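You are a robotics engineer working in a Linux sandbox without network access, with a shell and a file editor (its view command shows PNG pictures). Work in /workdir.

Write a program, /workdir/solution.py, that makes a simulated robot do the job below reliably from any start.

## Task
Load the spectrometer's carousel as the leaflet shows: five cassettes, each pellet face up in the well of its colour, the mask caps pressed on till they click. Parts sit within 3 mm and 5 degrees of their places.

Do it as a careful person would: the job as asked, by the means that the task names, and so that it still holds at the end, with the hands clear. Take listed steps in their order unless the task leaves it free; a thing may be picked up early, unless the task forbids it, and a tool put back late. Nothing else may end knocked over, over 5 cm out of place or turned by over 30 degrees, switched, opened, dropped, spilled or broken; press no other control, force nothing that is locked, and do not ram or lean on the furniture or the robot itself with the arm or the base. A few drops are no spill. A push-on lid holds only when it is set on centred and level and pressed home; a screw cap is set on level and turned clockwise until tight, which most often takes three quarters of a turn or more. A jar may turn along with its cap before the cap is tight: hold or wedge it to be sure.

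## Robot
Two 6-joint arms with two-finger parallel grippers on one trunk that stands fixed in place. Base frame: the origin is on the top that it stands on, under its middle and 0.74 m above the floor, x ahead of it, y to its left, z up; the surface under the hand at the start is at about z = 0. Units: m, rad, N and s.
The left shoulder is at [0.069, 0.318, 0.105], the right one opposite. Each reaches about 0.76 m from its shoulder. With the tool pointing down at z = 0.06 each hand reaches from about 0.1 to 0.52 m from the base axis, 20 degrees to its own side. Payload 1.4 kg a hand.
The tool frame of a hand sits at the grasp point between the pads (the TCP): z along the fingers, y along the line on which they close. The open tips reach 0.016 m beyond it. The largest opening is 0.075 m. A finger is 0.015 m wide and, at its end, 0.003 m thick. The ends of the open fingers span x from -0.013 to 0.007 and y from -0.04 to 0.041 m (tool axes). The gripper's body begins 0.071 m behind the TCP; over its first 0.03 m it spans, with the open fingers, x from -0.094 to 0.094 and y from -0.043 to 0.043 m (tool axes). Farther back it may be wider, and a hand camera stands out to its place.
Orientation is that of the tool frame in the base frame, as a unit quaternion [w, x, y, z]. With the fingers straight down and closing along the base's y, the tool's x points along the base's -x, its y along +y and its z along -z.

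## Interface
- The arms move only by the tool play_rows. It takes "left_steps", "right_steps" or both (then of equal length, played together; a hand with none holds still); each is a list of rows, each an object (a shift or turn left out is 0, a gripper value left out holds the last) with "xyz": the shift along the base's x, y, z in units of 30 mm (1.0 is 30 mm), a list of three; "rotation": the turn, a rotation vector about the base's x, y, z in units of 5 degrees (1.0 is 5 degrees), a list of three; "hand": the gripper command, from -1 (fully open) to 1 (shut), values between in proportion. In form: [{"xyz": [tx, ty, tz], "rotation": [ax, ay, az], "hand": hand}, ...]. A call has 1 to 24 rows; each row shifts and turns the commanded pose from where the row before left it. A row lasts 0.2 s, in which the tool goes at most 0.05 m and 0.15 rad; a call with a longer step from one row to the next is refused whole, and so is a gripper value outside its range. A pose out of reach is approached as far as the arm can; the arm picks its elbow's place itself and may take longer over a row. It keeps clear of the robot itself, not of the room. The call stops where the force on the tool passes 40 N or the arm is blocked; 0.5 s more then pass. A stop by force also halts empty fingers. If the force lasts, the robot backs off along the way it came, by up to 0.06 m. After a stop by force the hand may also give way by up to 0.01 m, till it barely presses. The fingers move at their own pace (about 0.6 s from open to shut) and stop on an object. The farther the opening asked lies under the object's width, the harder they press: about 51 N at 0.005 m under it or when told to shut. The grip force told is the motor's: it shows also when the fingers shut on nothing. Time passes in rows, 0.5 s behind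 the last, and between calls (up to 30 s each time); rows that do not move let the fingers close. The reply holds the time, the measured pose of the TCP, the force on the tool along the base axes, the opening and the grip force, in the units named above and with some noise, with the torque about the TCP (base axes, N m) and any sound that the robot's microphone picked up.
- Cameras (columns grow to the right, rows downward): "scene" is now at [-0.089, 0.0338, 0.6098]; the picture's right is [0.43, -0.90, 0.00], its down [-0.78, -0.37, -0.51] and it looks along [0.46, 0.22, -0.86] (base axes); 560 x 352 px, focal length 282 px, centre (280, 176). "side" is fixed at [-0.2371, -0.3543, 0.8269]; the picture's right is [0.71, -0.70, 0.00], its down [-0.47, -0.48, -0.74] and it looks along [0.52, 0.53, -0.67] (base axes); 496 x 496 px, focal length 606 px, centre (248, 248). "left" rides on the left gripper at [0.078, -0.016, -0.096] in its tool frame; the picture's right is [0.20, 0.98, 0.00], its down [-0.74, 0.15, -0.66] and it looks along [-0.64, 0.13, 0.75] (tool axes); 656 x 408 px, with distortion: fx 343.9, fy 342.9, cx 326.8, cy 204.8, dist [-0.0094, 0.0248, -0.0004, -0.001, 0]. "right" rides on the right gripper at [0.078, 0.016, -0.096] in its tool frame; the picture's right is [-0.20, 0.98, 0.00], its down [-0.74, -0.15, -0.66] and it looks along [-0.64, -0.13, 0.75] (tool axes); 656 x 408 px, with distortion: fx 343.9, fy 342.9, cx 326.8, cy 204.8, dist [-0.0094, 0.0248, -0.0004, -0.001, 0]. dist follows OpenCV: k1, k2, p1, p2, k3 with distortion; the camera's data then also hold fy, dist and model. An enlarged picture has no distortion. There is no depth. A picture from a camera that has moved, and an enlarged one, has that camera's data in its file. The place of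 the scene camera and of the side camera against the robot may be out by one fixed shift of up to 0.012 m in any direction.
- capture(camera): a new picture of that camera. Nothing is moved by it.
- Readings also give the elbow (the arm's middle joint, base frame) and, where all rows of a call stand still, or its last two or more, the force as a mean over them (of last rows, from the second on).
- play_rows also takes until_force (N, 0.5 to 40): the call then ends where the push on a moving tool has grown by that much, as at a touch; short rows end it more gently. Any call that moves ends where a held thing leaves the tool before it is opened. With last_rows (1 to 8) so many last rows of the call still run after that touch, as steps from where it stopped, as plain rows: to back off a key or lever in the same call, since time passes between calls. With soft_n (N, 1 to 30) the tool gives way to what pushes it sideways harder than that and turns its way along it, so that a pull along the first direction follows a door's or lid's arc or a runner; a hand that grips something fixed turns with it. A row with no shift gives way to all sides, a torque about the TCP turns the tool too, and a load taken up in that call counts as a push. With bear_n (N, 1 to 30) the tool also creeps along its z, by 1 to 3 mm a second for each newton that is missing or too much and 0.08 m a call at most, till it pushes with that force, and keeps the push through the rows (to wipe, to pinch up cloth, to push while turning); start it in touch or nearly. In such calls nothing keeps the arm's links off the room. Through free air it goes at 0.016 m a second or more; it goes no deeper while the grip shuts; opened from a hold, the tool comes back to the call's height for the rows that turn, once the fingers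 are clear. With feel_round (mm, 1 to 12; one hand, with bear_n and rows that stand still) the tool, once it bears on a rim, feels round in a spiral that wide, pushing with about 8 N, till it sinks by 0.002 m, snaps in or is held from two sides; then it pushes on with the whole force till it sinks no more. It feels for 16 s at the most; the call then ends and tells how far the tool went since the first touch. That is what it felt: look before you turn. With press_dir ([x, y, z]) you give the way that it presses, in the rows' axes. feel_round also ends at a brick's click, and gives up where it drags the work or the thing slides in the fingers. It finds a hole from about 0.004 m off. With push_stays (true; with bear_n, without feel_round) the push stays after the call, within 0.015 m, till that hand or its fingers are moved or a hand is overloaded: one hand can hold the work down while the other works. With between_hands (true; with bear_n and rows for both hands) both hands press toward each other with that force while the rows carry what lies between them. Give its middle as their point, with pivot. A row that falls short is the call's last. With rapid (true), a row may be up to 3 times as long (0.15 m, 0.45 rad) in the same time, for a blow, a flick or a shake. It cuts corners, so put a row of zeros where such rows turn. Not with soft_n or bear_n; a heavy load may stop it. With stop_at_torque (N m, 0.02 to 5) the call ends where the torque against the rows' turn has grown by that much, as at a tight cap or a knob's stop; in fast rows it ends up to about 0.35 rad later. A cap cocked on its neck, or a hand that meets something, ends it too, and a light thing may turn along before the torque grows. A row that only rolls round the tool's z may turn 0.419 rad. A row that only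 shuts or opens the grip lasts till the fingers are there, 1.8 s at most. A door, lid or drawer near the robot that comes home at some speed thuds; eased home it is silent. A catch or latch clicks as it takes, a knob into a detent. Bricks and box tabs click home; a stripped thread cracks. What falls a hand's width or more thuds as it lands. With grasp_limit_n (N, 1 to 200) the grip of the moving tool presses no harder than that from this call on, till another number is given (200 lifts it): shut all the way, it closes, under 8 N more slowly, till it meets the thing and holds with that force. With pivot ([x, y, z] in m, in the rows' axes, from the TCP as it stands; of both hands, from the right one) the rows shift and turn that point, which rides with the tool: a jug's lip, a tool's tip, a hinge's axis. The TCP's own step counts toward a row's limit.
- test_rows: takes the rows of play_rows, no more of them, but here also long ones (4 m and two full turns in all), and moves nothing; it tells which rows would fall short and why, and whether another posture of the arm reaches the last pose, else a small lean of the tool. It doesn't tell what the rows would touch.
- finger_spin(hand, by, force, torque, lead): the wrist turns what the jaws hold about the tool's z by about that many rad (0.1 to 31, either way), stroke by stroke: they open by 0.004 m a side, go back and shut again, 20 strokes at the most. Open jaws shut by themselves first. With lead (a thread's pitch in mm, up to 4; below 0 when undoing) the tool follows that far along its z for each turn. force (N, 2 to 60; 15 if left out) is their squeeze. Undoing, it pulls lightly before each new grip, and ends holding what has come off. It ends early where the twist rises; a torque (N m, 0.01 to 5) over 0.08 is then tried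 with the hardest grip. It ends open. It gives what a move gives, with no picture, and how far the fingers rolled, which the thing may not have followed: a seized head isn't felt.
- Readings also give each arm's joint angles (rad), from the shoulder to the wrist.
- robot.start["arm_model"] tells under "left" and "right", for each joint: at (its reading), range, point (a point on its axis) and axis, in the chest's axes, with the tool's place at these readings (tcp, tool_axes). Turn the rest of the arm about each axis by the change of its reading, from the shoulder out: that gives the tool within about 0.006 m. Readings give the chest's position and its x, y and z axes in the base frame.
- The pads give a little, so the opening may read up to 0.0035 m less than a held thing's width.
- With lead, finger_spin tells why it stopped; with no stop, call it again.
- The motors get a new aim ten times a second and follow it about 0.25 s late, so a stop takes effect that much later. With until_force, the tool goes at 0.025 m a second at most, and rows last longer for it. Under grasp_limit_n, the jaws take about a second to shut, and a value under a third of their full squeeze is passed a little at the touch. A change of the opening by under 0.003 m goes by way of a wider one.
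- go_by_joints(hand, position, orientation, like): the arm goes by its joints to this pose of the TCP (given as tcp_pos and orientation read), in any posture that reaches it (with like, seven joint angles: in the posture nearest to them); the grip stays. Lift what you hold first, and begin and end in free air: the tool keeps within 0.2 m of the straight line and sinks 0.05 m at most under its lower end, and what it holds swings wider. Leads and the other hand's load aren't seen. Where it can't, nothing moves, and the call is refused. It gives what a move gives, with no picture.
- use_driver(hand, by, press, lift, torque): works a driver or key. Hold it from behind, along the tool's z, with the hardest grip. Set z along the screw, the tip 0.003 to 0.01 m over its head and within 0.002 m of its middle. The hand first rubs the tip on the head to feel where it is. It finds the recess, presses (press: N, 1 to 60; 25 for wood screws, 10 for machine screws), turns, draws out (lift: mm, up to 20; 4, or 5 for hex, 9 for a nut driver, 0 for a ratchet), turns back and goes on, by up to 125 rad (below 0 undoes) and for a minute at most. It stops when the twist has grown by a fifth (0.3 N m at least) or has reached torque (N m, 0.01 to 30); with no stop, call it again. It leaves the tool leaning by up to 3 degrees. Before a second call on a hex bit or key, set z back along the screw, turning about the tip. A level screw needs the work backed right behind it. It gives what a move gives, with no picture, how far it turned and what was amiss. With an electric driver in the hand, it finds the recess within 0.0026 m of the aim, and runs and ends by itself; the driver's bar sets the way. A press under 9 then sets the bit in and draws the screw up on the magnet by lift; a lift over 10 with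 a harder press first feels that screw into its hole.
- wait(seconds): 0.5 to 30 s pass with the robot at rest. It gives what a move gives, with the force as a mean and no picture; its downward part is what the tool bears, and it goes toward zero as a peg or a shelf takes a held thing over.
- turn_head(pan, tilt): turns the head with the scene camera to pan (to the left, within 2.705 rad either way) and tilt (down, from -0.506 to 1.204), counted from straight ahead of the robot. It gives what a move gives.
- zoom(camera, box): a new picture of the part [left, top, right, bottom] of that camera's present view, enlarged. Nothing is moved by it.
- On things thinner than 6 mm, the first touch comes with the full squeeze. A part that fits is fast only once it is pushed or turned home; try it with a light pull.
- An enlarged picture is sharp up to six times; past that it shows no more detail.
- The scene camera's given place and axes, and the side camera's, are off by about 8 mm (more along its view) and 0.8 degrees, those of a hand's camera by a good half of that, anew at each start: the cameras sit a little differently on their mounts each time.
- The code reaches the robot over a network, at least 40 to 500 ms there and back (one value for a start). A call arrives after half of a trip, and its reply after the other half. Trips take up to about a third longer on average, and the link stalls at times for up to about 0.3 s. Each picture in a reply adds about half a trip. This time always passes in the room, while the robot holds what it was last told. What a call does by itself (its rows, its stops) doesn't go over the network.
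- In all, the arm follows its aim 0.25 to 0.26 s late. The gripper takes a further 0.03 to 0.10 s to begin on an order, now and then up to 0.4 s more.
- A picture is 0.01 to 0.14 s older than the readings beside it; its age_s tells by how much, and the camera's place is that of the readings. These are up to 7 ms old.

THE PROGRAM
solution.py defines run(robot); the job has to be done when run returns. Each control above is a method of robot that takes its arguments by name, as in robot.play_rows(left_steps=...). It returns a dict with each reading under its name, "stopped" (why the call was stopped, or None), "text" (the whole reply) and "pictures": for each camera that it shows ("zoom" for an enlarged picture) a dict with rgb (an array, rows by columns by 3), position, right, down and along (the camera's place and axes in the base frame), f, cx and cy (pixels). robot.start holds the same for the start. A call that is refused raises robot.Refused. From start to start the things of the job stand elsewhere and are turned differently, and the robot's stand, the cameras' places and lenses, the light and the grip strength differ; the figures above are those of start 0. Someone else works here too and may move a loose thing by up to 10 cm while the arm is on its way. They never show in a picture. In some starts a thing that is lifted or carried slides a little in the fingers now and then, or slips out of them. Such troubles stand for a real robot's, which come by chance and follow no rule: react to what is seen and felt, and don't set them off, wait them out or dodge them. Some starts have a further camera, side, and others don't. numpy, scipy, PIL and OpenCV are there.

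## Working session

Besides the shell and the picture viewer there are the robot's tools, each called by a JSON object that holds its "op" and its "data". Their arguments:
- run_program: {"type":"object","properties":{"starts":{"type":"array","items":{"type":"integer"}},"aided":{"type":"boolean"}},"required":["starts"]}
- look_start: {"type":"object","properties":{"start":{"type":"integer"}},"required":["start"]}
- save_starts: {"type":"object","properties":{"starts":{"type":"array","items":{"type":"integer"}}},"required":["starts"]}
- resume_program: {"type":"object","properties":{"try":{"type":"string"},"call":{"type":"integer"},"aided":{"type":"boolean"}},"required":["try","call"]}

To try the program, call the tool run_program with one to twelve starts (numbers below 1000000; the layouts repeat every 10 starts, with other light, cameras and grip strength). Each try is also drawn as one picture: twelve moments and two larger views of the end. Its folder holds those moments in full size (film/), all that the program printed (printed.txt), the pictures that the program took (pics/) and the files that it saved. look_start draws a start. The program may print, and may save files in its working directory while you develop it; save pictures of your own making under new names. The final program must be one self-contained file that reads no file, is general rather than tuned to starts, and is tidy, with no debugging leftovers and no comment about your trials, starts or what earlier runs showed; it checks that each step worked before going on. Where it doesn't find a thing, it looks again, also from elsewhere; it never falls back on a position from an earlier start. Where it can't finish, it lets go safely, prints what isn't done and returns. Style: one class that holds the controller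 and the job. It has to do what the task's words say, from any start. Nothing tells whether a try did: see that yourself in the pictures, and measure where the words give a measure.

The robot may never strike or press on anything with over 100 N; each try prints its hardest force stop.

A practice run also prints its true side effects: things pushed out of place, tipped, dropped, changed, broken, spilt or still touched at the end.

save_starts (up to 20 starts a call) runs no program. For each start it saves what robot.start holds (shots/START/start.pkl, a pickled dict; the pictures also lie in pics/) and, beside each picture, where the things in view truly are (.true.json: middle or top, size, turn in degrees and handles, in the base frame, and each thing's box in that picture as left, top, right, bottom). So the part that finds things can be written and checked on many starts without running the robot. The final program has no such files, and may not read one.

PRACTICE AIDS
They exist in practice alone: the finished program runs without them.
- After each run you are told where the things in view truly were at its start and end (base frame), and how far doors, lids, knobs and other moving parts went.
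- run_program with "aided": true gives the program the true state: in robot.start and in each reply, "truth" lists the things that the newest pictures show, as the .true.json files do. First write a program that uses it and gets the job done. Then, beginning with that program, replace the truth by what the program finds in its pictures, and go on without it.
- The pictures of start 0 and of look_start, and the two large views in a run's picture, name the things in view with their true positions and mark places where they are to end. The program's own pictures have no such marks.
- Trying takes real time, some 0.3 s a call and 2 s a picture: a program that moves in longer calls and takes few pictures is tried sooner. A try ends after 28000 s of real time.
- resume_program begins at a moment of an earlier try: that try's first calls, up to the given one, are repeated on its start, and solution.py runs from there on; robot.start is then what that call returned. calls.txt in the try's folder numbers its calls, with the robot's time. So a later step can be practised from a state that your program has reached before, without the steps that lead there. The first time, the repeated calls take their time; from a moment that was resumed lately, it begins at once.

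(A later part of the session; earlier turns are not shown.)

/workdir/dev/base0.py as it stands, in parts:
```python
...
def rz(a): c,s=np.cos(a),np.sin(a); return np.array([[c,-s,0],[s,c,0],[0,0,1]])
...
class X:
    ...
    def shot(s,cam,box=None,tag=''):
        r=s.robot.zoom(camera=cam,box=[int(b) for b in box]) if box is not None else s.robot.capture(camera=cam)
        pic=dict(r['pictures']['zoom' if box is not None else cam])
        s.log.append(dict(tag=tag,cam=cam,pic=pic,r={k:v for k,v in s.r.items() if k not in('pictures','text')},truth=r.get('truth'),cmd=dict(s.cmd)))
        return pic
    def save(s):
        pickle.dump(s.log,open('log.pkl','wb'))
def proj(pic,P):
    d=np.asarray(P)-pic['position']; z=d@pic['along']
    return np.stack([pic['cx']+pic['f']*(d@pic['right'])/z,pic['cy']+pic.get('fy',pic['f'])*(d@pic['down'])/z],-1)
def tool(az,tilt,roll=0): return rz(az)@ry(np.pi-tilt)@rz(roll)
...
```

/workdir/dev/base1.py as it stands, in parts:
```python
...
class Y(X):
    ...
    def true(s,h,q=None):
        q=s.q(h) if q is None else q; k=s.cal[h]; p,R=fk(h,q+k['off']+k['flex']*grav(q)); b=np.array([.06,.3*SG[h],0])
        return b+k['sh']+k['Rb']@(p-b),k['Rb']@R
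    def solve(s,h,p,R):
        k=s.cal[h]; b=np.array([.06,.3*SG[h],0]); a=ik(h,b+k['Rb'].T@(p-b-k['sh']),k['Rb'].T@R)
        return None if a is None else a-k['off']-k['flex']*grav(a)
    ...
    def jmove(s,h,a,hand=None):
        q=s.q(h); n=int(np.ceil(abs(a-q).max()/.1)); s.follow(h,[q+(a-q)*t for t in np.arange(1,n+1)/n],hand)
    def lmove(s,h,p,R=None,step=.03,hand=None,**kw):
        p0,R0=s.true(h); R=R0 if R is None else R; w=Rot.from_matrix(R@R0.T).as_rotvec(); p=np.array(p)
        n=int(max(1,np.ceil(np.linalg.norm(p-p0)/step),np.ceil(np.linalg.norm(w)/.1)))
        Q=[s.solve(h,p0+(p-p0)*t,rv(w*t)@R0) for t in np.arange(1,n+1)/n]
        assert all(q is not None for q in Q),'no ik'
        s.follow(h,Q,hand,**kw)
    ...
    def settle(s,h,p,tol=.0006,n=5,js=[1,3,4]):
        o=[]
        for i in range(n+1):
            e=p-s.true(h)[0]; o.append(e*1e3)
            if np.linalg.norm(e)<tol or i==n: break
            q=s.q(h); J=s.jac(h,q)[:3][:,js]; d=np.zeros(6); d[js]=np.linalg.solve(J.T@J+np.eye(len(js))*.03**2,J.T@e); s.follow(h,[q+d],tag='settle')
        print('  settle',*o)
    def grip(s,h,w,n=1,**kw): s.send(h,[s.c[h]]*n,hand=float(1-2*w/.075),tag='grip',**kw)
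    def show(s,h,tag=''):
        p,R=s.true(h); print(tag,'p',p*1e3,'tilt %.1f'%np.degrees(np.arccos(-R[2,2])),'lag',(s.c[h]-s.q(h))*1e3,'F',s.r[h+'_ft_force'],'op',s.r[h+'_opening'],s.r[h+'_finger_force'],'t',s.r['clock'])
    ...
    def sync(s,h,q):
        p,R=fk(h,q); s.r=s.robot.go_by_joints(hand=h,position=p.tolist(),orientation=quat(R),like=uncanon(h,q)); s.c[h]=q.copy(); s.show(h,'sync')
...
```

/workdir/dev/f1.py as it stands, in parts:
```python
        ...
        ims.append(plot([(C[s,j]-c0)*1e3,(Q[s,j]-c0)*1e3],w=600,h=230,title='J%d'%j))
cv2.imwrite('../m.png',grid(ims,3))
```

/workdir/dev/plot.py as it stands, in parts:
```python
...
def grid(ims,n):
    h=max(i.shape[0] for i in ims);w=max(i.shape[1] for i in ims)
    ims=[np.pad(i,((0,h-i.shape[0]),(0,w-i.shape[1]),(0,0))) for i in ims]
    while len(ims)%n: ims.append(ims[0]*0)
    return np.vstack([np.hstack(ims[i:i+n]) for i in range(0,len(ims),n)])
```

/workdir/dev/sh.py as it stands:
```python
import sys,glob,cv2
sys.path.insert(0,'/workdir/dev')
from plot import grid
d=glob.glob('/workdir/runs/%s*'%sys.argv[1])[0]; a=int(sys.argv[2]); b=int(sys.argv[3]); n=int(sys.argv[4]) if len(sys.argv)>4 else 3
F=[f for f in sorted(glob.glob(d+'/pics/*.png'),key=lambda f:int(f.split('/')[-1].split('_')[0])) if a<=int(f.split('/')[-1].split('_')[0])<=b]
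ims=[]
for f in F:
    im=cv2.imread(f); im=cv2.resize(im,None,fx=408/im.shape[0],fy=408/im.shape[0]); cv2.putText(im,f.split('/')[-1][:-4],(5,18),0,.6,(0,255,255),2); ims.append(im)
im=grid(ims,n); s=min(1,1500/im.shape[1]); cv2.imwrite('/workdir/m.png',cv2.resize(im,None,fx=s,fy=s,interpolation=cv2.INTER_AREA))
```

```bash
cd /workdir; cat runs/009_start0/printed.txt | sed 's/np.float64//g'; python3 dev/sh.py 009 1 999 5
```

```text
sync p [244.8 546.  133.4] tilt 18.2 lag [ -3.2  -6.6  24.8 -51.6 -15.7 -80.9] F [0.1, 4.2, 3.9] op 0.0752 0.0 t 1.4
===== body
  settle [-1.6  0.  -0.8] [2.1 2.3 1.8] [1.1 0.6 1. ] [0.8 1.  1. ] [ 0.6 -1.   0.3] [ 0.2 -0.2  0.9]
at p [297.3 466.6  26.1] tilt 19.1 lag [-2.  -2.   0.   0.  13.4 -2. ] F [-0.1, 0.1, -0.8] op 0.0699 0.1 t 11.7
closed p [297.5 466.3  26.1] tilt 19.1 lag [-2.  -2.   0.   0.  11.4 -2. ] F [-2.2, -1.3, -0.1] op 0.0507 50.7 t 13.3
lifted p [294.8 465.  123. ] tilt 18.5 lag [ -4.  -13.2 -23.6  14.2  10.4   0. ] F [0.4, -0.3, -4.9] op 0.0507 50.4 t 15.1
  settle [ 2.6 -0.9  1.8] [1.2 0.1 1.1] [ 0.8 -0.6  1. ] [0.7 0.1 1. ] [ 0.3 -0.3  0.9] [0.2 0.6 0.9]
hover p [362.9 339.7  59.1] tilt 19.9 lag [  2.  -18.8   0.    0.   16.2   0. ] F [4.6, 0.1, -0.8] op 0.0507 50.7 t 24.4
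   truth cassette body [0.371, 0.341, 0.049] 1 [0.032, 0.066]
  z 30.0 [-3.4  1.1 27.7] [0.3, 0.9, 2.5] [  0.   11.4  13.8 -24.9 -12.8 -10.2]
  z 26.0 [-1.5 -0.6 25.7] [-0.1, 1.0, 4.0] [ -8.1  10.4  17.  -23.6  12.2 -10.2]
  z 22.0 [-1.3  0.1 21.6] [-0.6, 1.7, 5.5] [ -8.1  11.4  19.  -24.5 -14.5  -8.2]
  z 20.0 [-1.3 -0.  21.6] [2.1, 0.9, 6.9] [ -4.1  11.4  24.9 -32.9  -9.5  11.7]
open p [362.6 340.5  48.2] tilt 19.7 lag [-2.  0.  2.  0. -2.  0.] F [1.2, 0.8, 1.2] op 0.0636 0.2 t 31.5
   truth cassette body [0.371, 0.341, 0.038] 0 [0.022, 0.054]
===== sup
  settle [ 3.  -0.3  1.1] [-0.5 -1.1 -0.9] [1.6 1.1 0.6] [ 0.6  2.  -0. ] [ 0.5 -0.2 -0.3] [-0.5  0.9  0.3]
at p [303.5 541.2  45.7] tilt 19.9 lag [ 0.  -2.   0.   0.  10.1  0. ] F [1.1, 0.1, -0.2] op 0.0567 0.1 t 46.0
closed p [303.5 541.3  46.3] tilt 20.0 lag [ 0.   0.   0.   0.  10.1  0. ] F [1.8, 0.8, 1.4] op 0.0378 50.8 t 47.7
lifted p [302.9 540.6 126.5] tilt 19.4 lag [  1.  -24.7  -1.9   0.1  10.1   2. ] F [-0.2, -0.5, -4.6] op 0.0378 50.8 t 49.3
  settle [ 0.8 -0.2  1.6] [0.7 0.5 1.6] [-0.2 -0.3  1.4] [-0.3  0.9  1.4] [-0.1 -0.5  1.4] [-0.4  1.5  1.4]
hover p [363.9 336.4 102.8] tilt 19.6 lag [  0.  -20.7   0.    0.    6.6   0. ] F [3.5, -0.7, -0.8] op 0.0378 51.5 t 58.0
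   truth pellet support [0.373, 0.336, 0.076] 1 [0.057, 0.096]
  z 54.0 [-1.4 -2.5 54.2] [5.2, 1.8, 4.4] [ -3.8 -17.   20.3 -26.7 -22.3 -10.5]
  z 50.0 [-2.2 -0.8 53. ] [4.9, -0.1, 6.3] [  4.1  -9.   21.8 -31.8 -20.4  -7.5]
  z 46.0 [-1.  -1.8 52.7] [-0.6, -0.8, 9.9] [ -4.9  24.1  35.1 -43.  -20.4  13.3]
  z 42.0 [-0.9 -0.4 52.1] [1.0, -1.7, 13.6] [  4.7  29.2  43.1 -52.1 -20.4   8.5]
  z 38.0 [ 0.5 -2.3 51.7] [0.0, -0.1, 15.2] [ -3.6  38.6  47.  -54.4 -21.3 -10.6]
  z 34.0 [ 2.9 -0.3 51.6] [-1.3, -0.8, 17.4] [  1.6  45.3  53.6 -54.7 -24.4 -10.6]
  z 30.0 [ 5.3 -2.2 51.2] [-3.4, -0.3, 18.1] [ -4.1  53.2  58.  -54.  -24.7  -8.6]
  z 26.0 [ 8.1 -0.3 50.8] [-2.7, -2.6, 20.2] [  2.6  61.4  61.3 -49.4 -26.8  10.6]
  z 25.0 [ 9.8 -1.2 50.2] [-5.1, -0.5, 17.4] [ -6.3  62.2  60.6 -43.6 -26.6   8.6]
  z 23.0 [12.9 -1.7 50.1] [-4.7, -0.8, 20.3] [ -4.3  66.9  60.1 -33.8 -27.5  -8.5]
open p [372.9 336.8  97.9] tilt 24.7 lag [-2.  4.  5. -5. -2. -2.] F [-0.7, -0.6, 1.2] op 0.0509 0.1 t 86.1
   truth cassette body [0.372, 0.341, 0.038] 0 [0.022, 0.054]
===== pel
  settle [ 2.  -2.   2.6] [ 0.1 -2.2  1.5] [ 1.1 -1.   1.4] [-0.7 -0.2  1.2] [ 1.3 -0.3  1.8] [-0.5 -0.9  1.3]
at p [238.2  54.1  18.2] tilt 19.9 lag [ -3.  -22.6   2.  -20.9 -15.5   0. ] F [1.0, -0.7, -1.9] op 0.0508 0.0 t 101.2
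closed p [238.2  54.1  18.2] tilt 19.9 lag [ -2.  -22.6   2.  -20.9 -13.5   0. ] F [0.7, -2.4, -0.4] op 0.0304 50.9 t 102.4
lifted p [236.9  56.  120.6] tilt 19.4 lag [  4.2 -16.4 -31.6  25.    9.8   8.9] F [-0.7, -0.1, -3.8] op 0.0304 50.7 t 104.2
  settle [1.9 3.2 4.2] [-1.3  0.3  0.2] [-0.4 -0.5  0.8] [0.3 0.8 0.5] [ 0.5 -0.2  1.5] [-0.2  1.   0.4]
hover p [363.1 340.1  85.8] tilt 19.9 lag [  3.  -18.5   2.  -19.9  -2.    0. ] F [3.5, 0.7, 0.7] op 0.0304 50.8 t 114.3
   truth black ore pellet [0.372, 0.341, 0.073] 0 [0.067, 0.079]
  z 64.0 [-1.1  0.3 64. ] [6.3, -0.9, 3.4] [  4.3 -18.5  17.9 -22.6  -4.    8. ]
  z 61.0 [-0.9 -0.9 62.8] [1.5, 0.6, 6.3] [ -4.7  15.   25.  -30.9 -16.7 -12.1]
  z 59.0 [-1.4  0.9 62.8] [1.7, 0.5, 8.9] [  4.3  17.   29.8 -38.  -14.7 -12.1]
open p [362.1 340.7  81.8] tilt 19.9 lag [ 2.  1.  2. -1. -4.  0.] F [2.5, 0.5, 1.4] op 0.0443 0.0 t 120.0
   truth black ore pellet [0.372, 0.342, 0.068] 0 [0.062, 0.073]
===== cap
  settle [-0.8  0.9 -0.4] [-0.4  0.4  0.3] [ 0.5 -0.8  0.5] [ 0.1 -0.5  0.5] [ 0.1 -1.   0.5] [-0.3 -0.7  0.4]
at p [148.4 183.1  27.6] tilt 19.8 lag [ -2.   -8.3   0.  -18.6  18.2   0. ] F [-1.0, -0.5, 1.1] op 0.0734 0.0 t 137.4
closed p [148.5 182.4  27.4] tilt 20.3 lag [ -9.   -6.3  -2.  -16.6   9.2 -11. ] F [-2.4, -1.6, 0.7] op 0.0536 50.9 t 139.2
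lifted p [146.5 182.9 124.3] tilt 20.3 lag [ 11.8   3.2 -17.5  14.1  12.6  12.2] F [0.0, 1.7, -4.8] op 0.0536 50.7 t 141.0
  settle [ 2.5 -0.7  0.2] [ 1.1  1.  -0.5] [1.2 0.2 0.5] [ 0.7  0.3 -0.1] [ 0.7  0.6 -0.1] [ 0.8 -0.3 -0.1]
hover p [362.7 340.5 103.5] tilt 19.6 lag [  0.    0.    0.  -21.  -13.8   0. ] F [0.2, -0.4, 0.1] op 0.0536 50.9 t 152.8
   truth mask cap [0.371, 0.34, 0.092] 0 [0.076, 0.107]
  z 72.0 [-1.6  0.1 71.5] [4.9, -0.2, 2.6] [ -6.8 -15.1  16.5 -22.9 -17.6   0.1]
  z 68.0 [-0.9 -0.4 68.2] [4.4, 0.7, 2.4] [ -2.8 -15.1  16.9 -21.  -12.7 -11.9]
  z 64.0 [-1.4 -0.1 64.1] [1.1, -1.4, 3.1] [  2.1  13.2  19.1 -25.1   9.2 -11.9]
  z 60.0 [-1.5  0.1 59.9] [0.0, 0.2, 3.0] [ -6.6  13.2  16.1 -22.3 -15.7  -9.9]
  z 56.0 [-2.6 -1.3 55.3] [-0.2, 0.6, 3.2] [ -2.6  15.6  13.9 -24.5 -15.7  -7.9]
  z 52.0 [-3.2  0.8 53.3] [0.6, -0.8, 5.9] [  3.   17.1  20.6 -33.8 -14.7   8.9]
  z 48.0 [-2.2 -0.1 48.7] [-0.1, 0.9, 2.5] [ -4.1  22.5  13.  -22.2 -10.7   8.9]
  z 46.0 [-2.   0.8 46.3] [0.2, -1.7, 5.1] [  2.9  21.1  12.6 -20.4  14.2   5.9]
  | heard: snap
  z 44.0 [-1.2 -0.7 45.1] [0.1, 0.7, 7.5] [ -4.1  20.7  14.8 -22.6 -14.8 -12.3]
   truth mask cap [0.371, 0.341, 0.062] 0 [0.046, 0.077]
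  F 4 [-1.7 -0.9 45.6] [4.0, 0.5, 6.0] [-0.1 15.9 14.7 17.1 -1.  -2. ]
  F 8 [-1.7 -0.7 45.6] [3.9, -0.8, 9.5] [-2.1 27.8 29.4 38.3 -1.9 -0. ]
  F 12 [-2.4 -0.8 44.4] [4.3, 0.8, 11.1] [-0.2 39.7 42.1 57.4  0.1 -0. ]
  F 16 [-4.  -1.6 43.6] [1.1, 1.0, 12.3] [ 1.7 55.5 56.8 72.6  0.2 -0.1]
  F 20 [-5.  -1.7 42.5] [0.6, 0.9, 17.3] [-0.3 67.4 71.5 94.7  0.2 -0.1]
  F 25 [-7.2 -1.3 39.7] [0.9, 1.3, 20.3] [ -2.4  83.8  84.9 120.7   0.3  -0.1]
  F 30 [-8.6 -2.6 36.4] [1.5, -0.2, 25.9] [  1.5  95.2 107.3 143.6  -1.7   1.9]
   truth mask cap [0.371, 0.341, 0.061] 0 [0.046, 0.077]
open p [357.7 338.8  68.6] tilt 19.2 lag [ 0. 16.  0.  6.  4.  0.] F [1.0, 1.8, 2.7] op 0.0665 0.1 t 173.4
   truth mask cap [0.371, 0.341, 0.062] 0 [0.046, 0.077]
```

View /workdir/m.png

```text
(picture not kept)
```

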